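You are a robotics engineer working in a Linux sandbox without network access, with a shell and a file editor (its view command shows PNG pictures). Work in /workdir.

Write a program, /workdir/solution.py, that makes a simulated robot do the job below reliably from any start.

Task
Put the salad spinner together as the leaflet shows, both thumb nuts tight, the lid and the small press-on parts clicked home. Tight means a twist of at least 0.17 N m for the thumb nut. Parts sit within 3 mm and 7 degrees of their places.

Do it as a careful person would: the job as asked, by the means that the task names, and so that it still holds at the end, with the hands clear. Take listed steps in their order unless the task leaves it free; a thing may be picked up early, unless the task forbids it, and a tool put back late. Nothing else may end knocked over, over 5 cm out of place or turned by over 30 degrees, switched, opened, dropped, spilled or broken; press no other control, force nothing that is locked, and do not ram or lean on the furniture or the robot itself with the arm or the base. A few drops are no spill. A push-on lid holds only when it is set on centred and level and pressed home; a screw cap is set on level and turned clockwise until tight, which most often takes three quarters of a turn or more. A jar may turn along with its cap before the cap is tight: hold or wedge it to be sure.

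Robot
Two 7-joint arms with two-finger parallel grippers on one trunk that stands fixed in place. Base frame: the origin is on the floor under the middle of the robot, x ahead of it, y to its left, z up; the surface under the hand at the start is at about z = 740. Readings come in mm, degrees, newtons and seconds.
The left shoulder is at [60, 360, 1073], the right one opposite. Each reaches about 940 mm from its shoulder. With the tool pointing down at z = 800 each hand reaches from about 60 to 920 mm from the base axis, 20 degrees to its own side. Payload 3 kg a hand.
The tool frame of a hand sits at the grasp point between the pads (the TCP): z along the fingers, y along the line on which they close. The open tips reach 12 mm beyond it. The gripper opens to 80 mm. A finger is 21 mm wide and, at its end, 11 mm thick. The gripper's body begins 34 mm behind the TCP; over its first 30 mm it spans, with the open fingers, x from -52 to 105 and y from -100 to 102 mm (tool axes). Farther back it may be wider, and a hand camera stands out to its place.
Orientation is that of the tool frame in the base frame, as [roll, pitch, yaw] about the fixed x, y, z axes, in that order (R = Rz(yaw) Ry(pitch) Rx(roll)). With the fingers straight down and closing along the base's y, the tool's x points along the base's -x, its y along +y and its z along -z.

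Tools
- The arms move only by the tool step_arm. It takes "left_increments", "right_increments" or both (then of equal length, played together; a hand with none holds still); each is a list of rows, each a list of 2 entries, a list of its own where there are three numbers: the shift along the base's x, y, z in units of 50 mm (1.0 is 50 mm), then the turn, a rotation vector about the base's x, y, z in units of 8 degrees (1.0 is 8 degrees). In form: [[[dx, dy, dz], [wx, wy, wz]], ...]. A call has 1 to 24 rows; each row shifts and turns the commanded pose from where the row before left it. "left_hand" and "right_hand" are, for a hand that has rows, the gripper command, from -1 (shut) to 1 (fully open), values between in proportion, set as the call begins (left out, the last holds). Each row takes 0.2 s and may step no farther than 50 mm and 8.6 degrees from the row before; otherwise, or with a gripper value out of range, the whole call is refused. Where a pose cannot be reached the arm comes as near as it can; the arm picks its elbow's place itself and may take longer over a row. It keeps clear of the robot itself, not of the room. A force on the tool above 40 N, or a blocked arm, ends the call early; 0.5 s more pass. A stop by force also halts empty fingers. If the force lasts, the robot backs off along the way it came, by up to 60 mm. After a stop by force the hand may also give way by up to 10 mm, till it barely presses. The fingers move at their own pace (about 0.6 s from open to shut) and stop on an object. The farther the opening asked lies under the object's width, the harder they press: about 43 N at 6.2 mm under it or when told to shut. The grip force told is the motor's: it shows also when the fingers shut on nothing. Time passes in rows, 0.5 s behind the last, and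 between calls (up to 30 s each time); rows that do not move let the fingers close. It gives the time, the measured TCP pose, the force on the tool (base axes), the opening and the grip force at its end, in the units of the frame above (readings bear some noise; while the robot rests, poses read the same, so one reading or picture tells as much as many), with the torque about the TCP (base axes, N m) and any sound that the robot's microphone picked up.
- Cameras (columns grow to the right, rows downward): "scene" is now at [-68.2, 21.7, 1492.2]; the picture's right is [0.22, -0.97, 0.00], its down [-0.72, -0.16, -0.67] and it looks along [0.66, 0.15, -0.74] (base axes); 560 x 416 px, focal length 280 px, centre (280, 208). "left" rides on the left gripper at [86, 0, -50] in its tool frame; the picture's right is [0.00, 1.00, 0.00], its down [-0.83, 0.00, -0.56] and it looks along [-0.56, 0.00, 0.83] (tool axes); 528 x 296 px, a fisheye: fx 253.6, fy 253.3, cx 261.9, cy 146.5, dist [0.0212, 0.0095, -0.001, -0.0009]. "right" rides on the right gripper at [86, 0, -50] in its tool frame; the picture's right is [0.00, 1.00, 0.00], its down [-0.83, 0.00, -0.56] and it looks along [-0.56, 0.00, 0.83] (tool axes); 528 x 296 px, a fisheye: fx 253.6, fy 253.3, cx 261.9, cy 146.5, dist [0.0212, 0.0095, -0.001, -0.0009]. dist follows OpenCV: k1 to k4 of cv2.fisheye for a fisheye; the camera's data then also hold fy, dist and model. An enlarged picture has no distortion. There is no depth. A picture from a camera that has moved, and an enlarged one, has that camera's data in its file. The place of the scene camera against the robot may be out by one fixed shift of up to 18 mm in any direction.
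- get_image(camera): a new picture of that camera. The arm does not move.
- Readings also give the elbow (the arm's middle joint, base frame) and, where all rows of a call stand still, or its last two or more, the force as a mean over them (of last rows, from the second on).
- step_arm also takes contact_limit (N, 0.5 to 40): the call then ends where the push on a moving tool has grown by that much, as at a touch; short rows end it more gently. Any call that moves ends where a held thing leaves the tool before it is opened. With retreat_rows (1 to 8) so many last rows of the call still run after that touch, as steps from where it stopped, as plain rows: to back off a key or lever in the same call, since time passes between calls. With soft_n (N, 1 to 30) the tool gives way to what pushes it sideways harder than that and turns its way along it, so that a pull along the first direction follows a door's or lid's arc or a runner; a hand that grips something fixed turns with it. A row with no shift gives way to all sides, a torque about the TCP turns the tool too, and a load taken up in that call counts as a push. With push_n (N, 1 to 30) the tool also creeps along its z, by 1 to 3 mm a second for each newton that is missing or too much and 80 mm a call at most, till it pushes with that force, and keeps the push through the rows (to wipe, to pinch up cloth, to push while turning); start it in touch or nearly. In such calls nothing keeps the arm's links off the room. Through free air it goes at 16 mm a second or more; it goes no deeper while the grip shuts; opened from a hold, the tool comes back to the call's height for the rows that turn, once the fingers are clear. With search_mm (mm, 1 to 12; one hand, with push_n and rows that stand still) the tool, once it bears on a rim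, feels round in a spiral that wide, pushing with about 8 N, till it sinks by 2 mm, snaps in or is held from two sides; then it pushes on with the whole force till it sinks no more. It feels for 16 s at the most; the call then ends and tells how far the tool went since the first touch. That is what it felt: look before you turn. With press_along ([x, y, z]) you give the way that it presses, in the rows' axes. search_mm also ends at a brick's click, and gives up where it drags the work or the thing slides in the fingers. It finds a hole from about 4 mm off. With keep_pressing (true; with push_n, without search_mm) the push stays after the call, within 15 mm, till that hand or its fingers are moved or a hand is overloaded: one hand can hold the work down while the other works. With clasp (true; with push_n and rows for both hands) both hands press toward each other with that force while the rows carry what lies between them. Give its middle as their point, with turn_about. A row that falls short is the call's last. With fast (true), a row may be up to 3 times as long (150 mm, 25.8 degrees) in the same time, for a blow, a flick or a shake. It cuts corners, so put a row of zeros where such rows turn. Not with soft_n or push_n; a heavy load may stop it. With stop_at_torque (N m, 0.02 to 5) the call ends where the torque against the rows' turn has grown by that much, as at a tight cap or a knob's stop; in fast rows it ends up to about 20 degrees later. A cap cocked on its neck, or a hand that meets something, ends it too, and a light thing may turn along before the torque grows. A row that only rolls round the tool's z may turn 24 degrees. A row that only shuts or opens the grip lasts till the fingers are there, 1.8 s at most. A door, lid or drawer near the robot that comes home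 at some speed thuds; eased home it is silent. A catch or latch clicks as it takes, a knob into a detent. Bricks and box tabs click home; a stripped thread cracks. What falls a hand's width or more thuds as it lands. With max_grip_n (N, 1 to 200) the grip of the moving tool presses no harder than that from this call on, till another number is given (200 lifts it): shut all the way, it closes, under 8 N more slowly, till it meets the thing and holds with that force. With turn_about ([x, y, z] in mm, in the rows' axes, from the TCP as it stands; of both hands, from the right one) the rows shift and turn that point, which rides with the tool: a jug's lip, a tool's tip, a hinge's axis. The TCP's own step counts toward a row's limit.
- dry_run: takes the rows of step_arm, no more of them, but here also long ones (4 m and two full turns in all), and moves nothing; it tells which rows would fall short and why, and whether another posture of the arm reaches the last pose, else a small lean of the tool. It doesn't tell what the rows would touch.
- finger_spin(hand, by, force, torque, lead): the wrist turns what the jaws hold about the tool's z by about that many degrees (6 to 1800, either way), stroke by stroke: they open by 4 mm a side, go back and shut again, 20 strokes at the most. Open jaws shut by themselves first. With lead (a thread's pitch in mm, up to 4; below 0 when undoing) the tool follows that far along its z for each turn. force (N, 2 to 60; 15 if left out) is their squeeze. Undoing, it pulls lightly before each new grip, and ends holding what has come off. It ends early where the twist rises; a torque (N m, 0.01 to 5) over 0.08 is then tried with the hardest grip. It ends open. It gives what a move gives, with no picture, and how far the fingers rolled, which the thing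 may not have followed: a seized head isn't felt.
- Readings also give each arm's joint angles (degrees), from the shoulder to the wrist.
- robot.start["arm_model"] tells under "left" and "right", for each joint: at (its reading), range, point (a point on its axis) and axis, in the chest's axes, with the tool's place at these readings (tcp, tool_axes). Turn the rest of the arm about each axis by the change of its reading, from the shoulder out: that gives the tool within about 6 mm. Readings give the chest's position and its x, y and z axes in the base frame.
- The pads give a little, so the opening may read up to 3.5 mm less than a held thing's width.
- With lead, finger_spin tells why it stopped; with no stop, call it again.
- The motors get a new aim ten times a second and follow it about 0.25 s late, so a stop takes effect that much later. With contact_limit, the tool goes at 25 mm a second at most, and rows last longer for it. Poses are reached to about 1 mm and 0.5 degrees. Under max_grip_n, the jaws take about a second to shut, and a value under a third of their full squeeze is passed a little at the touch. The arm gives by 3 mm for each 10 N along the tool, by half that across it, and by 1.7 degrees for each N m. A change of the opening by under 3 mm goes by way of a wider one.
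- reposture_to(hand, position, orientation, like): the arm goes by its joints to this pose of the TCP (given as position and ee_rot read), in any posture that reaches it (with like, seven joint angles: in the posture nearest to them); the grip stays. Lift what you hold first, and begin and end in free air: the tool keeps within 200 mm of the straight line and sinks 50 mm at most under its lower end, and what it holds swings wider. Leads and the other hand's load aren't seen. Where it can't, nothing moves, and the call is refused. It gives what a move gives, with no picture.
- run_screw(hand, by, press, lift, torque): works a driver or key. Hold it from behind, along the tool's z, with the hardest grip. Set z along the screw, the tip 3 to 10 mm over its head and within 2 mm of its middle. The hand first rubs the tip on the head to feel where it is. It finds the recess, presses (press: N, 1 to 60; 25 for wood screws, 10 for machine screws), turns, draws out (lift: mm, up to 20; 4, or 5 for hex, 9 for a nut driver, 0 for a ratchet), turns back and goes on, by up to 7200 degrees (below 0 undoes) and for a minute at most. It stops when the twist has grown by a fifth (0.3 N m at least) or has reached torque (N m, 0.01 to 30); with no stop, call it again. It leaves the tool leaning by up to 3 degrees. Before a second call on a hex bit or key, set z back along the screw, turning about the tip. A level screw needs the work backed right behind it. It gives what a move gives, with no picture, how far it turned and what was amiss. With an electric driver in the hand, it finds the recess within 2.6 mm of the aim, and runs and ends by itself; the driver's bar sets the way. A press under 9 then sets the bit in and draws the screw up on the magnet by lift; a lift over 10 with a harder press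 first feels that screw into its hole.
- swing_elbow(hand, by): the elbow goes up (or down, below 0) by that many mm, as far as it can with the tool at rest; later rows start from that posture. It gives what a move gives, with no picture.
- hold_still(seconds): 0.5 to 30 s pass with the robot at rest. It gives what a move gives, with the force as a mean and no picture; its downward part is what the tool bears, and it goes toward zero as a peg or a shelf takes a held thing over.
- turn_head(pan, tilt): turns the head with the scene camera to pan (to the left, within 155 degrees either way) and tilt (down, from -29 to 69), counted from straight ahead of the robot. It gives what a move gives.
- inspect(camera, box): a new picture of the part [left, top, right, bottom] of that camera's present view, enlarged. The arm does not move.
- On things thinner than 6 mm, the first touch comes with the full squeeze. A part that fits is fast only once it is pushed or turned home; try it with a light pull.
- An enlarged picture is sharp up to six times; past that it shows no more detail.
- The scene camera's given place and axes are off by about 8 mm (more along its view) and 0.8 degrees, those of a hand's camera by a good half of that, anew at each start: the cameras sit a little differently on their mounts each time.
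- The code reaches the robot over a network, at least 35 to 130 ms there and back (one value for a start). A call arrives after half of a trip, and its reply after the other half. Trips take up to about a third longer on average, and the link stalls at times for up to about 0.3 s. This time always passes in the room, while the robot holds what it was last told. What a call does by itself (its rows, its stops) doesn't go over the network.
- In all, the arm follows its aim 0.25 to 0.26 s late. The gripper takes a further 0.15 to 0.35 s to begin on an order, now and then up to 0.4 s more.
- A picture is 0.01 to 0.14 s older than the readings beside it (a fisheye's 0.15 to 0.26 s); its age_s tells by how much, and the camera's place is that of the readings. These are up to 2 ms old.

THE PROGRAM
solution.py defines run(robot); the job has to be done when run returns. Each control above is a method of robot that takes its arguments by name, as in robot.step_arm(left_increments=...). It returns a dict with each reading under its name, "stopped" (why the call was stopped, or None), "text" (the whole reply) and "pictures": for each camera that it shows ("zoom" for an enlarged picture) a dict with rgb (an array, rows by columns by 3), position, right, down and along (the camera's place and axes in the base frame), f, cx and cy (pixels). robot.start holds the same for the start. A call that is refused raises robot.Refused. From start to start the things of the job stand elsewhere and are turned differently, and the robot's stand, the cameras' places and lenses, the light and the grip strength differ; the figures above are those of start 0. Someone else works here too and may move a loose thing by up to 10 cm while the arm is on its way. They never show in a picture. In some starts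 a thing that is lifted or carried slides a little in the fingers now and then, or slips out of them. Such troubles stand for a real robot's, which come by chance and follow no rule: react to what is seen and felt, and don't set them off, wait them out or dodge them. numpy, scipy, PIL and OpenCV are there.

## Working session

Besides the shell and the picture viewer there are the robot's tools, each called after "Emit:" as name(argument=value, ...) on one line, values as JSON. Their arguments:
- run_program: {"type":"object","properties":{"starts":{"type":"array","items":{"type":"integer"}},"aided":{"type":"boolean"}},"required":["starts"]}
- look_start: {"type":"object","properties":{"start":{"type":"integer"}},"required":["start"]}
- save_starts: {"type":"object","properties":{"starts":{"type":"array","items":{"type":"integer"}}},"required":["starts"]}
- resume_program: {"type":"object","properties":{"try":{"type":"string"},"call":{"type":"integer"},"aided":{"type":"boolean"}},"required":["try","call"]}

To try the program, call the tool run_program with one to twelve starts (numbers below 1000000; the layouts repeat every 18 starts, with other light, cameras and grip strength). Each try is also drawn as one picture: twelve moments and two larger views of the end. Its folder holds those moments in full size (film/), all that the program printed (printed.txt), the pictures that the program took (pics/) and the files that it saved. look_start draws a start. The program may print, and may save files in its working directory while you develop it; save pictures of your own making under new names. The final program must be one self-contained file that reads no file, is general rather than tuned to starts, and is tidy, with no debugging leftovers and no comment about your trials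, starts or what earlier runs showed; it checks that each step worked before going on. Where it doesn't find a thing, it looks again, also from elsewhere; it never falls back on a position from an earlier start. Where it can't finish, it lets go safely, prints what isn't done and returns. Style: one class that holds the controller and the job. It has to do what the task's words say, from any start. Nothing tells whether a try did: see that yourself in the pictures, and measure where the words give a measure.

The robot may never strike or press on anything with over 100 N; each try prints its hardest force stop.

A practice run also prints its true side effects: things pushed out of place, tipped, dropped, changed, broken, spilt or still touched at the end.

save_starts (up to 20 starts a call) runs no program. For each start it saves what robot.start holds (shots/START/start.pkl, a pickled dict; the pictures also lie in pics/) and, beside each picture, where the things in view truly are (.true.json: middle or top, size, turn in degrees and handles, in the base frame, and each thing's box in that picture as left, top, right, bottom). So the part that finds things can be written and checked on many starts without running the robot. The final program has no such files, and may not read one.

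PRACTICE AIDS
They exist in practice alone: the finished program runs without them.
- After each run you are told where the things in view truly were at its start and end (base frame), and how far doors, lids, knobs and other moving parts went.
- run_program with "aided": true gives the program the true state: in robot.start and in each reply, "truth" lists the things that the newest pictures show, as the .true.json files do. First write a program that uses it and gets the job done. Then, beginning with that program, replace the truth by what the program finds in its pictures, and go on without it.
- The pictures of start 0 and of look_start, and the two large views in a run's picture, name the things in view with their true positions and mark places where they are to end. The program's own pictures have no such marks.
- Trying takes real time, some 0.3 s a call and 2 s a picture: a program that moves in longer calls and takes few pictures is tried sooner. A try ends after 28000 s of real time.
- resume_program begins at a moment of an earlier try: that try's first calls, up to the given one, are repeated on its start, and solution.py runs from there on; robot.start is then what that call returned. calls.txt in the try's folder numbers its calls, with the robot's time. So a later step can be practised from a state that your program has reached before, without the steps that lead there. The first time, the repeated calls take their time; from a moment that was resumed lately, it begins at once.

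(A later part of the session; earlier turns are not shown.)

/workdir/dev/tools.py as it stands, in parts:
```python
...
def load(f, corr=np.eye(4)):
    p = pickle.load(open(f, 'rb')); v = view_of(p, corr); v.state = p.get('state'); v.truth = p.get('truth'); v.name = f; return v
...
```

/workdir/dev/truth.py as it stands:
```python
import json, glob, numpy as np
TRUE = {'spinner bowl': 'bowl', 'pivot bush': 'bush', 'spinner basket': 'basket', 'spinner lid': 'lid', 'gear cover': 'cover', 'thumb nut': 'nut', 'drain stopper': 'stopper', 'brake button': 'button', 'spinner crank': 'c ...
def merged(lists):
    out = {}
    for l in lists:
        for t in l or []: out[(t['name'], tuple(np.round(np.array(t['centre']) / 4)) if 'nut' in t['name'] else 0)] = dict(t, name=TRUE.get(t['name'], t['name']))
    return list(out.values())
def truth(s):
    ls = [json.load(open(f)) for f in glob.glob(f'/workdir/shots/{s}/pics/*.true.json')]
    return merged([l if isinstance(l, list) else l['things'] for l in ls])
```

```bash
cd /workdir && cat src/d_job.py
```

```text
class SpinnerJob:
    """Puts the salad spinner together: the left hand assembles, either hand brings awkward parts within its reach.

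    A step that does not work raises RuntimeError; the part is then looked for again and the step repeated.
    """

    def __init__(self, robot):
        self.robot, self.now, self.clicked = robot, robot.start, False
        self.things, self.fitted, self.held = {}, ['bowl'], {}
        self.ground, self.leaflet, self.shoved = None, None, np.zeros(3)
        self.correction, self.lens, self.mount = {}, {}, {}
        for hand in SHOULDERS:
            self.correction[hand] = np.eye(4)
            self.lens[hand] = view_of(robot.start['pictures'][hand], np.eye(4))
            self.mount[hand] = inv(self.tool(hand)) @ self.lens[hand].given

    # ------------------------------------------------------------ moving

    def call(self, control, **arguments):
        reply = getattr(self.robot, control)(**arguments)
        self.now = {**self.now, **reply}
        self.clicked |= 'snap' in str(reply.get('heard'))
        return reply

    def tool(self, hand):
        return pose(self.now[hand + '_position'], *self.now[hand + '_ee_rot'][::-1])

    def opening(self, hand):
        return self.now[hand + '_gripper_width']

    def play(self, hand, steps, opening=None, **options):
        """Run steps (shift and turn); False if they ended at a touch or a twist that was asked for."""
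        if opening is not None:
            options[hand + '_hand'] = float(np.clip(opening / 40 - 1, -1, 1))
        rows = [[list(map(float, s[:3] / 50)), list(map(float, s[3:] / 8))] for s in np.array(steps, float)]
        for first in range(0, len(rows), 24):
            stopped = self.call('step_arm', **{hand + '_increments': rows[first:first + 24]}, **options)['stopped']
            if hand in self.held and self.opening(hand) < KINDS[self.held[hand].name].width - 7:
                raise RuntimeError(f'the {self.held.pop(hand).name} slipped out of the fingers')
            if stopped and not options.keys() & {'contact_limit', 'stop_at_torque', 'push_n'}:
                raise RuntimeError(f'the {hand} arm was stopped: {stopped}')
            if stopped:
                return False
        return True

    def go(self, hand, *goals, stride=40.0, rest=0, **options):
        """Move through some poses, the wrist turning within its range."""
        ends, steps = [], []
        for T in (self.tool(hand), *goals):
            heading = bearing(T[:3, 3] - SHOULDERS[hand]) + WRIST_MIDDLE[hand] + wrist_turn(hand, T)
            ends.append(np.r_[T[:3, 3], heading, tool_angles(T)[1:]])
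        for start, end in zip(ends, ends[1:]):
            count = int(max(norm((end - start)[:3]) / stride, np.abs(end - start)[3:].sum() / 8.4)) + 1
            poses = [pose(p[:3], *p[3:]) @ pose(roll=180) for p in np.linspace(start, end, count + 1)]
            steps += [between(a, b) for a, b in zip(poses, poses[1:])]
        return self.play(hand, steps + [np.zeros(6)] * rest, **options)

    def settle(self, hand, goal, tolerance):
        for _ in range(10):
            error = between(self.tool(hand), goal)
            if norm(error[:2]) < tolerance and abs(error[2]) < 3 * tolerance and norm(error[3:]) < 1.5 * tolerance:
                return
            self.play(hand, [0.8 * error])

    def squeeze(self, hand, opening, **options):
        self.play(hand, [np.zeros(6)], opening, **options)

    def over_all(self, hand):
        """The height at which the hand, with what it holds, passes over everything."""
        hang = KINDS[self.held[hand].name].grip[2] + 10 if hand in self.held else 20
        return max([TABLE + 110, *(discs_of(*thing)[:, 3].max() for thing in self.things.items())]) + hang + 25

    def travel(self, hand, goal, opening=None, rest=2):
        """Go up, across and down to a pose, the last part feeling for anything in the way."""
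        here, height = self.tool(hand), self.over_all(hand)
        if here[2, 3] < height - 30:
            self.go(hand, raised(here, 30), stride=15)
        above = raised(goal, max(0, height - goal[2, 3]))
        self.go(hand, raised(here, max(0, height - here[2, 3])), above, opening=opening, rest=rest * (goal[2, 3] >= height))
        if goal[2, 3] < height:
            discs = self.obstacles()
            near = discs[norm(discs[:, :2] - goal[:2, 3]) < discs[:, 2] + 220]
            free = raised(goal, max(0, height - discs[:, 3].max() + max(near[:, 3], default=TABLE) - 15 - goal[2, 3]))
            self.go(hand, free, stride=30, rest=rest * (free[2, 3] <= goal[2, 3]))
            if free[2, 3] > goal[2, 3] and not self.go(hand, goal, stride=10, rest=rest, contact_limit=4):
                raise RuntimeError(f'something is in the way of the {hand} hand')

    def park(self, hand):
        side = np.sign(SHOULDERS[hand][1])
        goal = tool_pose((400, 520 * side, 1080), 180 - 60 * side)
        if norm(between(self.tool(hand), goal)[:3]) > 30:
            self.travel(hand, goal, rest=0)

    def take_turn(self, hand):
        for other in SHOULDERS.keys() - {hand}:
            self.park(other)

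    # ------------------------------------------------------------ looking

    def picture(self, hand, point, size):
        """An enlarged picture that spans about that size round a point."""
        local = carry(inv(self.tool(hand) @ self.mount[hand] @ self.correction[hand]), point)
        half = float(np.clip(self.lens[hand].f[0] * np.arctan(size / 2 / norm(local)), 44, 147))
        u, v = np.clip(pixels(self.lens[hand], local), half, np.array(self.lens[hand].rgb.shape[1::-1]) - half)
        reply = self.call('inspect', camera=hand, box=[int(u - half), int(v - half), int(u + half), int(v + half)])
        view = view_of(reply['pictures']['zoom'], self.correction[hand], fingers(self.tool(hand), self.opening(hand)))
        view.hand = hand
        return view

    def viewpoint(self, hand, point, distance, heading, slant, off=34.0):
        """The tool pose from which the camera sees the point from that side, slanting from the vertical."""
        T = tool_pose((0, 0, 0), heading, slant - off)
        eye = point + polar(distance * np.sin(np.radians(slant)), heading, distance * np.cos(np.radians(slant)))
        return pose(eye - carry(T, self.mount[hand][:3, 3])) @ T

    def from_above(self, hand, places, turn=10):
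        views = []
        self.take_turn(hand)
        for x, y in places:
            point = np.array([x, y, TABLE])
            heading = bearing(point - SHOULDERS[hand]) + turn * np.sign(SHOULDERS[hand][1])
            self.travel(hand, self.viewpoint(hand, point, 330, heading, 10), 80)
            views.append(self.picture(hand, point, 1000))
        return views

    def calibrate(self, hand, name, views):
        """Find how the hand's camera sits on its mount, from pictures all round a large part."""
        for _ in range(3):
            self.things[name] = large_thing(views, name, self.things['tray']).pose
            point, poses, close = carry(self.things[name], (0, 0, 20)), [], []
            for turn in range(-140, 141, 10):
                heading = bearing(point - SHOULDERS[hand]) + WRIST_MIDDLE[hand] + turn
                options = (self.viewpoint(hand, point, 140 + KINDS[name].radius, heading, slant, 31) for slant in (38, 30, 22, 14))
                poses += [T for T in options if reachable(hand, T) and self.room(hand, T, 80) > 15][:1]
            for k in np.linspace(0, len(poses) - 1, 4).round().astype(int):
                self.go(hand, poses[k], stride=48, rest=2)
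                close.append(self.picture(hand, point, 2.15 * KINDS[name].radius))
            f = calibrated(close, name, self.things[name])
            if f.score > 0.5:
                self.correction[hand] = self.correction[hand] @ f.mount
                return
            views[:] = self.from_above(hand, LOOKOUTS[hand], 40)
        raise RuntimeError(f'the {name} was not found')

    def survey(self):
        """Calibrate the cameras and find every thing."""
        views = {'right': self.from_above('right', LOOKOUTS['right'])}
        self.things['tray'] = large_thing(views['right'], 'tray').pose
        self.calibrate('right', 'cover', views['right'])
        views['left'] = self.from_above('left', LOOKOUTS['left'])
        self.calibrate('left', 'lid', views['left'])
        views = views['right'] + views['left']
        for view in views:
            view.pose = view.given @ self.correction[view.hand]
        self.things = {}
        self.find(list(KINDS), views)
        outlines = [carry(T, KINDS[name].mesh.points)[:, :2] for name, T in self.things.items()]
        self.ground = cv2.convexHull(np.vstack(outlines).astype(np.float32))

    def identify(self, names, views):
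        """Note where the pictures show the named things; gives the names of those that they don't show."""
        for name in names:
            self.things.pop(name, None)
        for name in (name for name in KINDS if name in names and KINDS[name].radius > 60):
            f = large_thing(views, name, self.things.get('tray'))
            if f.score > 0.36:
                self.things[name] = f.pose
        small = [name for name in names if KINDS[name].radius < 60]
        if small and 'tray' in self.things:
            self.things.update({f.name: f.pose for f in small_things(views, small, self.things)})
        return [name for name in names if name not in self.things]

    def find(self, names, views):
        """Find things in the pictures, or else look over the whole table, from other sides each time."""
        missing = self.identify(names, views)
        for turn, shift in ((10, 0), (50, -70), (90, 70)):
            if missing:
                views = [view for hand in SHOULDERS for view in self.from_above(hand, np.add(LOOKOUTS[hand], shift), turn)]
                missing = self.identify([name for name in KINDS if name not in self.fitted or name in missing], views)
        if missing:
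            raise RuntimeError('not found: ' + ', '.join(missing))

    def blinds(self, but):
        """The fitted and the held parts, as things that can hide another."""
        poses = {name: self.things[name] for name in self.fitted[3:]}
        poses.update({held.name: self.tool(hand) @ held.pose for hand, held in self.held.items()})
        return [(KINDS[name].mesh, T) for name, T in poses.items() if name != but]

    def examine(self, hand, name):
        """Look closely at a loose part; False if it is not as it was thought to be."""
        part, was = KINDS[name], self.things[name]
        view = self.picture(hand, middle_of(name, was), 2 * part.radius + 40)
        at = middle_of(name, was)
        at[2] = floor_at(self.things['tray'], at)
        if carry(was, part.mesh.points)[:, 2].min() > TABLE + 6:
            fits = {name: locate(view, part.mesh, [was], 6, [2, 2, 3, 4, 4, 6], self.blinds(name))}
        else:
            rivals = [other for other in LOOK_ALIKES if name in LOOK_ALIKES and other not in self.fitted]
            fits = {other: refit(view, other, at, 9, (0, *KINDS[other].rests)) for other in {name, *rivals}}
        seen = max(fits, key=lambda other: fits[other].score + 0.1 * (other == name))
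        if fits[seen].score < 0.4:
            raise RuntimeError(f'the {name} is no longer where it was')
        self.things[name], self.things[seen] = self.things[seen], fits[seen].pose
        return seen == name and norm(self.things[name][:3, 2] - was[:3, 2]) < 0.3

    def follow(self, view, name):
        """Measure anew the spinner as a whole, and one of its parts."""
        frame = 'lid' if 'lid' in self.fitted else 'bowl'
        f = locate(view, KINDS[frame].mesh, [self.things[frame]], 8, [3, 3, 0, 0, 0, 3], self.blinds(frame), keep=2)
        if f.score < 0.3:
            raise RuntimeError('the spinner is no longer where it was')
        moved = f.pose @ inv(self.things[frame])
        self.things.update({other: moved @ self.things[other] for other in self.fitted})
        if name != frame:
            part = KINDS[name]
            guesses = [self.things[name] @ pose(yaw=turn) for turn in np.arange(-12, 13, 4)]
            f = locate(view, part.mesh, guesses, 1, [0.4, 0.4, 0, 0, 0, 4], self.blinds(name))
            if f.score > 0.3:
                self.things[name] = f.pose

    def measure_hold(self, hand, view):
        """Measure how the part sits between the fingers."""
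        held = self.held[hand]
        part, T = KINDS[held.name], self.tool(hand)
        f = locate(view, part.mesh, [T @ held.pose], 3, [1, 1, 0.4, 1, 1, 3 if part.period else 0], axes=T[:3, :2].T)
        if f.score > 0.3:
            held.pose = inv(T) @ f.pose

    # ------------------------------------------------------------ planning

    def obstacles(self, but=None):
        return np.vstack([discs_of(name, T) for name, T in self.things.items() if name != but])

    def room(self, hand, T, opening, name=None, P=None, others=None):
        """The room that the arm has at a pose, while it handles a part at pose P."""
        others = self.obstacles(name) if others is None else others
        arm, tips = arm_points(hand, T), carry(T, finger_points(opening) if opening else [-36 * UP])
        x, y, z = carry(inv(self.leaflet), np.vstack([arm, tips])).T
        off_leaflet = np.max([np.abs(x) - 96.5 * (1 - z / 265), np.abs(y) - 210, z - 265], 0).min() - 4
        room = min(off_leaflet, 3 * (arm[:, 2].min() - TABLE - 2), clearance(arm, others), clearance(tips, others))
        if name:
            own = discs_of(name, P)
            room = min(room, clearance(arm, own), clearance(tips, own[norm(own[:, :2] - T[:2, 3]) > own[:, 2] + 7]))
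        return room

    def homes(self, name):
        """The poses in which a part may end, each as (cost, pose)."""
        host = self.things[SEATS[name].host]
        at = carry(pose(host[:3, 3], yaw_of(host)), SEATS[name].at)
        driver = {'idler gear': 'small gear', 'large gear': 'idler gear'}.get(name)
        if driver:
            yaws = meshing_yaw(driver, self.things[driver], name, at) + np.arange(0, 360, 360 / TEETH[name])
        else:
            yaws = yaw_of(host) + np.arange(0, 360, {'lid': 360, 'cover': 360, 'small gear': 90, 'crank': 90}.get(name, 10))
        period = {'large gear': 90, 'crank': 360}.get(name)
        return [(abs(wrap(yaw - yaw_of(self.things['lid']) - 90, period)) / 10 if period else 0, pose(at, yaw)) for yaw in yaws]

    def seating(self, name, held, near=None):
        """The left tool's best pose for putting a held part home."""
        seat, best = SEATS[name], Record(cost=np.inf)
        for cost, home in self.homes(name):
            T = home @ inv(held)
            cost += glare(yaw_of(T)) if near is None else abs(wrap(yaw_of(T) - yaw_of(near)))
            if cost < best.cost and reachable('left', T):
                opening = None if seat.host == 'bowl' else KINDS[name].width + 7
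                room = self.room('left', raised(T, seat.fall), opening, name, raised(home, seat.fall))
                cost += crowding(room if near is None else max(room, 1.5))
                best = min(best, Record(cost=cost, tool=T, home=home), key=lambda option: option.cost)
        return best

    def spots(self, hand, name, P):
        """Free places on the table or the tray within a hand's reach and the left one's, the roomiest first."""
        part, discs = KINDS[name], self.obstacles(name)
        grid = np.vstack([P[:3, 3], level_grid((550, 200), 500, 20, 0).reshape(-1, 3)])
        needed = discs[:, 2] + np.maximum(min(part.radius, 70) + 10, np.where(discs[:, 3] > TABLE + 36, 110, 40))
        slack = np.minimum((cdist(grid[:, :2], discs[:, :2]) - needed).min(1), 10)
        fits = (slack > -60) & (norm((grid - SHOULDERS[hand])[:, :2]) < 780)
        fits &= np.abs(norm((grid - SHOULDERS['left'])[:, :2]) - 570) < (190 if part.radius < 60 else 290)
        order = np.argsort(0.03 * norm((grid - grid[0])[:, :2]) - slack)
        return [np.r_[grid[k, :2], floor_at(self.things['tray'], grid[k])] for k in order[fits[order]]
                if cv2.pointPolygonTest(self.ground, tuple(grid[k, :2]), True) > 0.6 * part.radius][:60]

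    def way_in(self, name, P):
        """The best grasp with which the left hand can take a standing part from pose P straight to its home."""
        best, others = Record(cost=np.inf), self.obstacles(name)
        offsets = {'bush': [(0, 6)], 'idler gear': OFFSETS[:2]}.get(name, OFFSETS[:4 if name == 'crank' else 3])
        for way in grasps(name, P, PITCHES if KINDS[name].radius > 60 else (0,), offsets) if lean_of(P) < 20 else ():
            if way.cost < best.cost and reachable('left', way.tool):
                way.cost += crowding(self.room('left', way.tool, way.width + 10, name, P, others))
                if way.cost < best.cost and self.seating(name, inv(way.tool) @ P).cost < np.inf:
                    best, way.hand, way.rest = way, 'left', None
        return best

    def way_round(self, name, P, tilt):
        """The best grasp with which a hand can put a part down at a tilt, where it is easier to take."""
        options, others, tried = [], self.obstacles(name), set()
        for way in grasps(name, P):
            axis, pitch = way.tool[:3, :3].T @ P[:3, 2], tool_angles(way.tool)[1]
            if abs(tilt - lean_of(P)) > 20:
                upright = np.degrees(np.arctan2(-axis[0], -axis[2]))
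                pitch = min(wrap(upright + tilt), wrap(upright - tilt), key=abs) if abs(axis[1]) < 0.3 else 180
            lean = abs(pitch - np.clip(pitch, PITCHES[0], PITCHES[-1]))
            for hand in SHOULDERS:
                if lean < 21 and reachable(hand, way.tool) and sum(option.cost < way.cost + 1 for option in options) < 12:
                    cost = way.cost + lean / 2 + crowding(self.room(hand, way.tool, way.width + 10, name, P, others))
                    if cost < np.inf:
                        options.append(Record(cost=cost, tool=way.tool, width=way.width, hand=hand, pitch=pitch))
        spots = {hand: self.spots(hand, name, P) for hand in SHOULDERS}
        for way in sorted(options, key=lambda option: option.cost)[:12]:
            for spot in spots[way.hand][:12 if tilt else None]:
                for way.release, Q in put_downs(way.hand, name, inv(way.tool) @ P, spot, way.pitch):
                    yaw = bearing(Q[:3, 2]) if tilt else yaw_of(Q) * bool(KINDS[name].period)
                    way.rest, key = resting(name, spot, yaw, tilt) if tilt else pose(spot, yaw), (*spot, yaw // 15)
                    if key not in tried and clearance(carry(Q, KINDS[name].mesh.points), others) > 8 \
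                            and self.room(way.hand, way.release, way.width + 14, name, Q, others) > 4:
                        tried.add(key)
                        if (self.way_round(name, way.rest, 0) if tilt else self.way_in(name, way.rest)).cost < 6 + 10 * bool(tilt):
                            return way
        return Record(cost=np.inf)

    def way(self, name):
        P = self.things[name]
        best = self.way_in(name, P)
        if best.cost > 6:
            way = self.way_round(name, P, 0)
            if way.cost == np.inf and lean_of(P) > 45:
                way = self.way_round(name, P, min(90, lean_of(P)))
            best = way if way.cost + 4 < best.cost else best
        return best

    def shoves(self, name):
        """The ways to push the spinner a little farther from a part, as (shift, the left tool's first pose)."""
        bowl, loose = self.things['bowl'][:3, 3], [other for other in self.things if other not in self.fitted]
        discs = np.vstack([discs_of(other, self.things[other]) for other in loose])
        shifts = [polar(40, angle) - self.shoved for angle in range(0, 360, 20)] if 'lid' in self.fitted or len(self.fitted) == 1 else []
        for shift in sorted(shifts, key=lambda shift: -norm(bowl + shift - self.things[name][:3, 3]))[:8]:
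            outline = np.vstack([circle(r, z, n=90) for r, z in ((68, 5), (80, 45), (102, 75))]) + bowl + shift
            for turn in (0, 180) if norm(shift) > 10 and clearance(outline, discs) > 3 else ():
                T = tool_pose(bowl + polar(-112, bearing(shift), 102), bearing(shift) + turn)
                if reachable('left', T) and self.room('left', T, 80) > 4:
                    yield shift, T
                    break

    def plan(self, name):
        """How to take a part; where the spinner leaves too little room for that, how to push it aside first."""
        best, things = self.way(name), self.things
        best.shove = None
        for shift, T in list(self.shoves(name)) if best.cost > 9 and name not in ('basket', 'lid') else ():
            self.things = {other: pose(shift * (other in self.fitted)) @ P for other, P in things.items()}
            cost, self.things = self.way(name).cost + 4, things
            if cost < best.cost:
                best = Record(cost=cost, shove=shift, tool=T)
                break
        if best.cost == np.inf:
            raise RuntimeError(f'there is no room to take the {name}')
        return best

    # ------------------------------------------------------------ handling

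    def sink(self, hand, goal, limit, stride=2.5):
        """Go down to a pose till the push grows by the limit; gives the height that is left."""
        self.go(hand, goal, stride=stride, contact_limit=limit)
        return self.tool(hand)[2, 3] - goal[2, 3]

    def grasp(self, hand, name, G):
        part = KINDS[name]
        self.settle(hand, raised(G, self.tool(hand)[2, 3] - G[2, 3]), 1.5)
        if self.sink(hand, raised(G, 5), 4, 5) > 4:
            raise RuntimeError(f'the fingers met something on their way to the {name}')
        self.settle(hand, raised(G, 5), 0.8)
        self.sink(hand, G, 4)
        self.squeeze(hand, 0, max_grip_n=30)
        self.call('hold_still', seconds=0.5)
        if not part.width - 5 < self.opening(hand) < part.width + 3:
            self.squeeze(hand, part.width + 14)
            raise RuntimeError(f'the {name} was not gripped')
        self.held[hand] = Record(name=name, pose=inv(self.tool(hand)) @ self.things.pop(name))

    def let_go(self, hand, wider=8):
        held = self.held.pop(hand)
        self.things[held.name] = self.tool(hand) @ held.pose
        self.squeeze(hand, self.opening(hand) + wider)

    def put_down(self, hand, T, rest):
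        name = self.held[hand].name
        self.travel(hand, raised(T, 25), rest=0)
        if self.sink(hand, raised(T, 6), 4, 5) > 4 or self.sink(hand, raised(T, -4), 3) > 9:
            raise RuntimeError(f'the place for the {name} is not free')
        self.let_go(hand, 14)
        self.things[name] = rest

    def fetch(self, name):
        """Get a part into the left hand, by way of another place where that is needed."""
        for _ in range(6):
            way = self.plan(name)
            self.take_turn(way.hand)
            top = carry(self.things[name], KINDS[name].mesh.points)[:, 2].max()
            self.travel(way.hand, raised(way.grasp, max(40, top + 36 - way.grasp[2, 3])), KINDS[name].width + 12)
            before = self.things[name]
            if not self.examine(way.hand, name):
                continue
            options = grasps(name, self.things[name], (round(tool_angles(way.grasp)[1]),), (0, 2, 4, 6))
            G = min((T for _, T in options), key=lambda T: norm(between(T, way.grasp) * [0, 0, 1, 1, 1, 1]))
            self.grasp(way.hand, name, G)
            if way.rest is None:
                return
            self.put_down(way.hand, way.release, way.rest)
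        raise RuntimeError(f'the {name} could not be brought within reach')

    def bring(self, name):
        """Take a part and hold it just over its home."""
        seat = SEATS[name]
        self.fetch(name)
        held = self.held['left']
        way = self.seating(name, held.pose)
        if way.cost == np.inf:
            raise RuntimeError(f'there is no room to fit the {name}')
        self.travel('left', raised(way.tool, max(seat.entry + 12, 110 * (name == 'basket'))))
        view = self.picture('left', middle_of(name, self.tool('left') @ held.pose), 400)
        self.measure_hold('left', view)
        if name not in ('basket', 'lid'):
            self.follow(view, seat.host)
        way = self.seating(name, held.pose, way.tool)
        if self.sink('left', raised(way.tool, seat.entry + 3), 4, 5) > 4:
            raise RuntimeError(f'the {name} met something on its way')
        self.settle('left', raised(way.tool, max(seat.entry + 2, seat.fall) if name != 'bush' else seat.fall), 0.35)
        return way

    def check(self, name, home):
        """Rise, look at a part that was let go, and note it as fitted if it sits at home."""
        part, here = KINDS[name], self.tool('left')
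        self.go('left', raised(here, 25), raised(here, max(45, home[2, 3] + part.height + 30 - here[2, 3])), stride=15, rest=2)
        view = self.picture('left', middle_of(name, home), 2 * part.radius + 40)
        guesses = [home @ pose(yaw=turn) for turn in ((-8, -4, 0, 4, 8) if part.period else (0,))]
        f = locate(view, part.mesh, guesses, 12, [0.5, 0.5, 4, 3, 3, 4], self.blinds(name), (UP, here[:3, 1]))
        off = between(home, f.pose)
        self.things[name] = f.pose
        if f.score < 0.3 or norm(off[:3]) > 2.5 or lean_of(f.pose) > 5:
            raise RuntimeError(f'the {name} does not sit at home')
        self.things[name] = pose((*f.pose[:2, 3], home[2, 3]), yaw_of(f.pose))
        self.fitted.append(name)

    def press(self, name, home):
        """Press on the middle of a part till it clicks."""
        at = (-8, 0, LID_TOP) if name == 'lid' else (0, 0, KINDS[name].height)
        heading = yaw_of(home) + 180 if name == 'lid' else yaw_of(self.tool('left'))
        T = tool_pose(carry(home, at) + 12.3 * UP, heading)
        self.go('left', raised(self.tool('left'), 30), stride=15)
        self.squeeze('left', 24 if name == 'lid' else 0)
        self.go('left', raised(T, 12), stride=15)
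        for limit in (6, 8, 8):
            if not self.clicked:
                self.sink('left', raised(T, -8), limit)

    def insert(self, name):
        seat, way = SEATS[name], self.bring(name)
        self.clicked = False
        if name != 'bush':
            left = self.sink('left', raised(way.tool, seat.fall or -2), 5)
        self.let_go('left')
        if seat.clicks and not self.clicked:
            self.press(name, way.home)
        self.check(name, way.home)
```

```bash
cd /workdir && cat dev/t13.py dev/data.py dev/pm.py dev/t12.py; cat dev/e8.py; ls runs; ls start0/pics
```

```text
from data import *
from truth import truth
from multiprocessing import Pool
def world(T):
    things = {}
    for t in T:
        n = t['name']
        if n == 'nut': n = 'nut 2' if 'nut 1' in things else 'nut 1'
        if n not in KINDS: continue
        things[n] = true_pose(t) if t['tilt'] < 5 else resting(n, np.array([*t['centre'][:2], t['foot_top_z'][0]]), t['yaw'], KINDS[n].rests[0])
    return things
def job(T):
    things = world(T); L = [t for t in T if t['name'] == 'leaflet']
    j = SpinnerJob.__new__(SpinnerJob); j.things = things; j.fitted = ['bowl']; j.held = {}; j.shoved = np.zeros(3); j.leaflet = pose((*L[0]['centre'][:2], 740), L[0]['yaw'] + 90) if L else pose((1020, 200, 740))
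    j.ground = cv2.convexHull(np.vstack([carry(T, KINDS[n].mesh.points)[:, :2] for n, T in things.items()]).astype(np.float32)); return j
def one(a):
    s, seed = a
    T = pickle.load(open([r for r in RUNS if r.endswith(f'start{s}')][0] + '/truth.pkl', 'rb')) if s not in (11, 12, 17) else truth(s)
    j = job(T); out = [str(s)]; t0 = time.time(); rng = np.random.default_rng(seed * 100 + s)
    for n in SEATS:
        if seed and rng.random() < 0.5:
            for _ in range(30):
                P = j.things[n]; at = middle_of(n, P) + polar(rng.uniform(30, 100), rng.uniform(0, 360)); at[2] = floor_at(j.things['tray'], at)
                Q = resting(n, at, rng.uniform(0, 360), rng.choice([0, *KINDS[n].rests]) if seed > 1 else 0)
                if clearance(carry(Q, KINDS[n].mesh.points), j.obstacles(n)) > 5 and cv2.pointPolygonTest(j.ground, tuple(at[:2]), True) > 0: j.things[n] = Q; break
        for k in range(5):
            t1 = time.time()
            try: w = j.plan(n)
            except RuntimeError as e: out.append(f'FAIL {n} {show(j.things[n]).round()} {time.time()-t1:.0f}s'); w = None; break
            if w.shove is not None:
                j.things = {o: pose(w.shove * (o in j.fitted)) @ P for o, P in j.things.items()}; j.shoved = j.shoved + w.shove; out.append(f'SHOVE[{time.time()-t1:.0f}s]'); continue
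            p = tool_angles(w.tool)[1]
            if w.rest is not None: out.append(f'{n}:{w.hand[0]}{p:.0f}' + ('L' if lean_of(j.things[n]) > 45 else '') + (f'({w.cost:.0f})' if w.cost > 7 else '') + (f'[{time.time()-t1:.0f}s]' if time.time() - t1 > 4 else '')); j.things[n] = w.rest
            else:
                if abs(p) > 1 or w.cost > 5: out.append(f'{n}=>{p:.0f}({w.cost:.0f})')
                break
        e = j.seating(n, inv(w.tool) @ j.things[n]) if w else None
        j.things[n] = e.home if e else j.homes(n)[0][1]; j.fitted.append(n)
        if 0: out.append(f'<{n} {e.cost:.1f} h{yaw_of(e.tool)-yaw_of(j.things["bowl"]):.0f}>' if e else '')
    return ' '.join(out) + f' {time.time()-t0:.0f}s'
if __name__ == '__main__':
    for r in Pool(2).imap(one, [(s, int(sys.argv[1])) for s in range(18)]): print(r, flush=True)
import pickle, glob, sys, time
from lib import *
from truth import merged, TRUE
from tools import draw
from mont import mont
np.set_printoptions(precision=2, suppress=True, linewidth=190)
def show(T): return np.r_[T[:3, 3], Rotation.from_matrix(T[:3, :3]).as_euler('ZYX', degrees=True)]
OFF = {'bowl': (0, -4.4), 'cover': (15, -7.6), 'crank': (15.5, 0)}
def true_pose(t):
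    P = pose((*t['centre'][:2], t['foot_top_z'][0]), t['yaw'])
    return P @ pose((-np.array(OFF.get(t['name'], (0, 0)) + (0,))))
def getview(f, corr=None):
    p = pickle.load(open(f, 'rb')); h = p['hand']
    v = view_of(p, (corr[h] if corr else p.get('corr', np.eye(4)))); v.hand = h; v.truth = p['truth']; s = p['state']
    v.tool = pose(s[h + '_position'], *s[h + '_ee_rot'][::-1]); v.opening = s[h + '_gripper_width']; v.blinds = fingers(v.tool, v.opening); v.name = f; return v
RUNS = sorted(glob.glob('/workdir/runs/01[78]_*'), key=lambda r: int(r.split('start')[1]))
def dataset(r, calibrated=True):
    corr = pickle.load(open(r + '/cal.pkl', 'rb')) if calibrated else None
    vs = [getview(f, corr) for f in sorted(glob.glob(r + '/p????.pkl'))]
    return Record(over=vs[:4] + vs[8:14], cover=vs[4:8], lid=vs[14:], truth=merged([v.truth for v in vs]), name=r.split('start')[1])
import sys, pickle, glob
from mont import mont
import numpy as np, cv2
from PIL import Image
run = glob.glob('/workdir/runs/%03d_*' % int(sys.argv[1]))[0]
cols, size = int(sys.argv[2]), int(sys.argv[3])
fs = [f for a in sys.argv[4:] for f in ([run + '/p%04d.pkl' % int(a)] if '-' not in a else [g for g in sorted(glob.glob(run + '/p????.pkl')) if int(a.split('-')[0]) <= int(g[-8:-4]) <= int(a.split('-')[1])])] or sorted(glob.glob(run + '/p????.pkl'))
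ims = []
for f in fs:
    im = cv2.resize(np.ascontiguousarray(pickle.load(open(f, 'rb'))['rgb'][::-1, ::-1]), (size, size), interpolation=cv2.INTER_AREA)
    cv2.putText(im, f[-8:-4], (3, 14), 0, .5, (255, 255, 0), 1); ims.append(im)
mont(ims, '/workdir/v/m.png', cols, rot=False)
from data import *
from multiprocessing import Pool
from t9 import err
cv2.setNumThreads(1)
def one(r):
    D = dataset(r, False) if 0 else None
    corr = {'left': np.eye(4), 'right': np.eye(4)}; old = pickle.load(open(r + '/cal.pkl', 'rb'))
    vs = [getview(f, corr) for f in sorted(glob.glob(r + '/p????.pkl'))]; truth = merged([v.truth for v in vs]); out = r.split('start')[1]
    for n, over, close, h in (('cover', vs[:4], vs[4:8], 'right'), ('lid', vs[8:14], vs[14:], 'left')):
        t0 = time.time(); f = large_thing(over, n, TABLE + 4 * (n == 'cover'))
        g = calibrated(close, n, f.pose)
        out += f" | {n} {f.score:.2f} {np.array(err(n, f.pose, truth))} -> {g.score:.2f} {np.array(err(n, g.pose, truth))} d {norm(between(old[h], g.mount)[:3]):.1f} {time.time()-t0:.1f}s"
    return out
if __name__ == '__main__':
    print('\n'.join(Pool(2).map(one, RUNS)))
def overhead(j, hand, at, height=330, slant=10):
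    point = np.array([at[0], at[1], 740.0])
    out = bearing(point - SHOULDERS[hand])
    T = j.viewpoint(hand, point, height, out + (10 if hand == 'left' else -10), slant, 34)
    j.go(hand, T, 48, rest=2, opening=80)
    e = between(j.tool(hand), T)
    if norm(e[:3]) > 4: print('short', hand, at, e, stretch(hand, T))
    return j.picture(hand, point, 1000)
def run(robot):
    j = Dev(robot); truths = [robot.start['truth']]
    j.go('left', tool_pose((400, 520, 1080), 120), 48)
    for at in [(510, -90), (760, -90), (760, -330), (510, -330)]:
        overhead(j, 'right', at); truths.append(j.now['truth'])
    T = {TRUE.get(t['name'], t['name']): t for l in truths for t in l}
    def around(hand, point, dist):
        ok = []
        for w in range(-140, 141, 10):
            for slant in (38, 30, 22, 14):
                V = j.viewpoint(hand, point, dist, bearing(point - SHOULDERS[hand]) + WRIST_MIDDLE[hand] + w, slant)
                if reachable(hand, V): ok.append(V); break
        for k in np.linspace(0, len(ok) - 1, 4).round().astype(int):
            j.go(hand, ok[k], 48, rest=2); e = between(j.tool(hand), ok[k])
            if norm(e[:3]) > 4: print('short', hand, show(ok[k]), e, stretch(hand, ok[k]))
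            j.picture(hand, point, 215 if hand == 'left' else 180)
    around('right', np.array([*T['cover']['centre'][:2], 760]), 210)
    j.go('right', tool_pose((400, -520, 1080), 240), 48)
    for at in [(510, 150), (760, 150), (760, 390), (510, 390), (510, 620), (760, 620)]:
        overhead(j, 'left', at); truths.append(j.now['truth'])
    T = {TRUE.get(t['name'], t['name']): t for l in truths for t in l}
    around('left', np.array([*T['lid']['centre'][:2], 765]), 240)

002_start0
003_start0
004_start0
005_start0
006_start0
007_start0
008_start0
009_start0
010_start0
011_start0
012_start0
013_start0
014_start0
015_start0
016_start0
017_start1
017_start2
017_start3
018_start0
018_start10
018_start13
018_start14
018_start15
018_start16
018_start4
018_start5
018_start6
018_start7
018_start8
018_start9
000_left.json
000_left.png
000_right.json
000_right.png
000_scene.json
000_scene.png
```

View /workdir/start0/pics/000_scene.png

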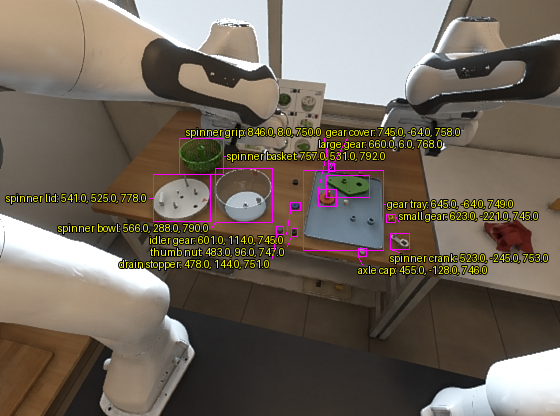

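```bash
cd /workdir && tail -30 runs/015_start0/printed.txt | cut -c1-250; tail -8 runs/015_start0/calls.txt | cut -c1-250; cat dev/truth.py; python - <<'E'
import pickle
T=pickle.load(open('runs/018_start0/truth.pkl','rb'))
for t in T: print(t)
E
```

```text
#5 step_arm [562.3, 282.3, 856.9] [180.0, -0.3, -97.2] F [-0.3, 0.4, -0.4] M [-0.03, 0.03, -0.01] w 23.8 0.1 {'stopped': 'stopped in row 5 (left hand): the force on the tool changed by as much as was asked', 'heard': 'snap'}
down [562.3, 282.3, 856.9] [180.0, -0.3, -97.2] F [-0.3, 0.4, -0.4] M [-0.03, 0.03, -0.01] w 23.8 0.1 False
#6 step_arm [562.6, 282.1, 856.8] [180.0, -0.2, -97.2] F [-3.7, 0.4, 9.1] M [0.09, 0.11, 0.03] w 23.9 1.5 
push [562.6, 282.1, 856.8] [180.0, -0.2, -97.2] F [-3.7, 0.4, 9.1] M [0.09, 0.11, 0.03] w 23.9 1.5 ['clock: 119.9']
[([563.0, 289.0, 866.0], 83.0, 0)]
#7 step_arm [562.8, 282.1, 856.8] [180.0, -0.2, -97.2] F [-7.2, 1.6, 20.6] M [0.12, 0.19, 0.08] w 23.9 1.5 
push [562.8, 282.1, 856.8] [180.0, -0.2, -97.2] F [-7.2, 1.6, 20.6] M [0.12, 0.19, 0.08] w 23.9 1.5 ['clock: 121.7']
[([563.0, 289.0, 866.0], 83.0, 0)]
#8 step_arm [563.0, 281.9, 856.8] [-179.9, -0.2, -97.2] F [-10.3, 1.6, 29.6] M [0.11, 0.28, 0.06] w 23.9 1.3 
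push [563.0, 281.9, 856.8] [-179.9, -0.2, -97.2] F [-10.3, 1.6, 29.6] M [0.11, 0.28, 0.06] w 23.9 1.3 ['clock: 123.5']
[([564.0, 289.0, 866.0], 83.0, 0)]
#9 inspect [563.0, 281.9, 856.8] [-179.9, -0.2, -97.2] F [-10.3, 1.6, 29.6] M [0.11, 0.28, 0.06] w 23.9 1.3 
#10 step_arm [561.9, 282.6, 923.4] [180.0, -0.3, -97.3] F [0.0, -0.2, -1.2] M [-0.04, 0.04, -0.01] w 23.6 0.0 
#11 hold_still [562.0, 282.5, 923.5] [180.0, -0.3, -97.2] F [0.3, 0.1, 1.2] M [0.03, -0.04, -0.03] w 23.6 0.1 
#12 inspect [562.0, 282.5, 923.5] [180.0, -0.3, -97.2] F [0.3, 0.1, 1.2] M [0.03, -0.04, -0.03] w 23.6 0.1 
 lid [564.11 288.64 827.85  83.05  -0.07  -0.04] 0.88 371 true [([564.0, 289.0, 866.0], 83.0, 0)]
108 118.1 s step_arm
109 119.9 s step_arm
110 121.7 s step_arm
111 123.5 s step_arm
112 123.5 s inspect
113 124.8 s step_arm
114 125.8 s hold_still
115 125.9 s inspect
import json, glob, numpy as np
TRUE = {'spinner bowl': 'bowl', 'pivot bush': 'bush', 'spinner basket': 'basket', 'spinner lid': 'lid', 'gear cover': 'cover', 'thumb nut': 'nut', 'drain stopper': 'stopper', 'brake button': 'button', 'spinner crank': 'crank', 'spinner grip': 'grip', 'axle cap': 'cap', 'gear tray': 'tray', 'spinner leaflet': 'leaflet'}
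def merged(lists):
    out = {}
    for l in lists:
        for t in l or []: out[(t['name'], tuple(np.round(np.array(t['centre']) / 4)) if 'nut' in t['name'] else 0)] = dict(t, name=TRUE.get(t['name'], t['name']))
    return list(out.values())
def truth(s):
    ls = [json.load(open(f)) for f in glob.glob(f'/workdir/shots/{s}/pics/*.true.json')]
    return merged([l if isinstance(l, list) else l['things'] for l in ls])
{'name': 'bowl', 'centre': [566.0, 288.0, 790.0], 'size': [188.0, 197.0, 100.0], 'yaw': 83.0, 'tilt': 0, 'foot_top_z': [740.0, 840.0]}
{'name': 'bush', 'centre': [653.0, -65.0, 752.0], 'size': [15.0, 15.0, 16.0], 'yaw': -131.0, 'tilt': 0, 'foot_top_z': [744.0, 760.0]}
{'name': 'basket', 'centre': [757.0, 531.0, 792.0], 'size': [165.0, 165.0, 104.0], 'yaw': -91.0, 'tilt': 0, 'foot_top_z': [740.0, 844.0]}
{'name': 'small gear', 'centre': [623.0, -221.0, 745.0], 'size': [29.0, 28.0, 10.0], 'yaw': -13.0, 'tilt': 0, 'foot_top_z': [740.0, 750.0]}
{'name': 'idler gear', 'centre': [601.0, 114.0, 745.0], 'size': [34.0, 34.0, 10.0], 'yaw': 67.0, 'tilt': 0, 'foot_top_z': [740.0, 750.0]}
{'name': 'large gear', 'centre': [660.0, 6.0, 768.0], 'size': [64.0, 64.0, 48.0], 'yaw': -90.0, 'tilt': 0, 'foot_top_z': [744.0, 792.0]}
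{'name': 'cover', 'centre': [745.0, -64.0, 758.0], 'size': [162.0, 105.0, 28.0], 'yaw': -90.0, 'tilt': 0, 'foot_top_z': [744.0, 771.0]}
{'name': 'crank', 'centre': [523.0, -245.0, 753.0], 'size': [59.0, 28.0, 27.0], 'yaw': 53.0, 'tilt': 0, 'foot_top_z': [740.0, 767.0]}
{'name': 'lid', 'centre': [541.0, 525.0, 778.0], 'size': [200.0, 200.0, 76.0], 'yaw': 3.0, 'tilt': 0, 'foot_top_z': [740.0, 816.0]}
{'name': 'nut', 'centre': [725.0, 136.0, 747.0], 'size': [21.0, 21.0, 14.0], 'yaw': -64.0, 'tilt': 0, 'foot_top_z': [740.0, 754.0]}
{'name': 'nut', 'centre': [483.0, 96.0, 747.0], 'size': [21.0, 21.0, 14.0], 'yaw': 175.0, 'tilt': 0, 'foot_top_z': [740.0, 754.0]}
{'name': 'button', 'centre': [821.0, -114.0, 751.0], 'size': [20.0, 20.0, 23.0], 'yaw': 180.0, 'tilt': 0, 'foot_top_z': [740.0, 763.0]}
{'name': 'stopper', 'centre': [478.0, 144.0, 751.0], 'size': [24.0, 24.0, 22.0], 'yaw': 56.0, 'tilt': 0, 'foot_top_z': [740.0, 762.0]}
{'name': 'cap', 'centre': [455.0, -128.0, 746.0], 'size': [19.0, 19.0, 13.0], 'yaw': 134.0, 'tilt': 0, 'foot_top_z': [740.0, 753.0]}
{'name': 'grip', 'centre': [846.0, 8.0, 750.0], 'size': [21.0, 22.0, 30.0], 'yaw': 94.0, 'tilt': 90, 'foot_top_z': [737.0, 764.0]}
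{'name': 'tray', 'centre': [645.0, -64.0, 749.0], 'size': [260.0, 340.0, 18.0], 'yaw': -90.0, 'tilt': 0, 'foot_top_z': [740.0, 758.0]}
{'name': 'red napkin', 'centre': [616.0, -596.0, 762.0], 'corners': [[564.0, -551.0, 741.0], [568.0, -663.0, 741.0], [714.0, -656.0, 746.0], [666.0, -536.0, 753.0]], 'top_z': 804.0}
{'name': 'leaflet', 'centre': [979.0, 293.0, 873.0], 'size': [420.0, 193.0, 265.0], 'yaw': -89.0, 'tilt': 0, 'foot_top_z': [740.0, 1005.0]}
```

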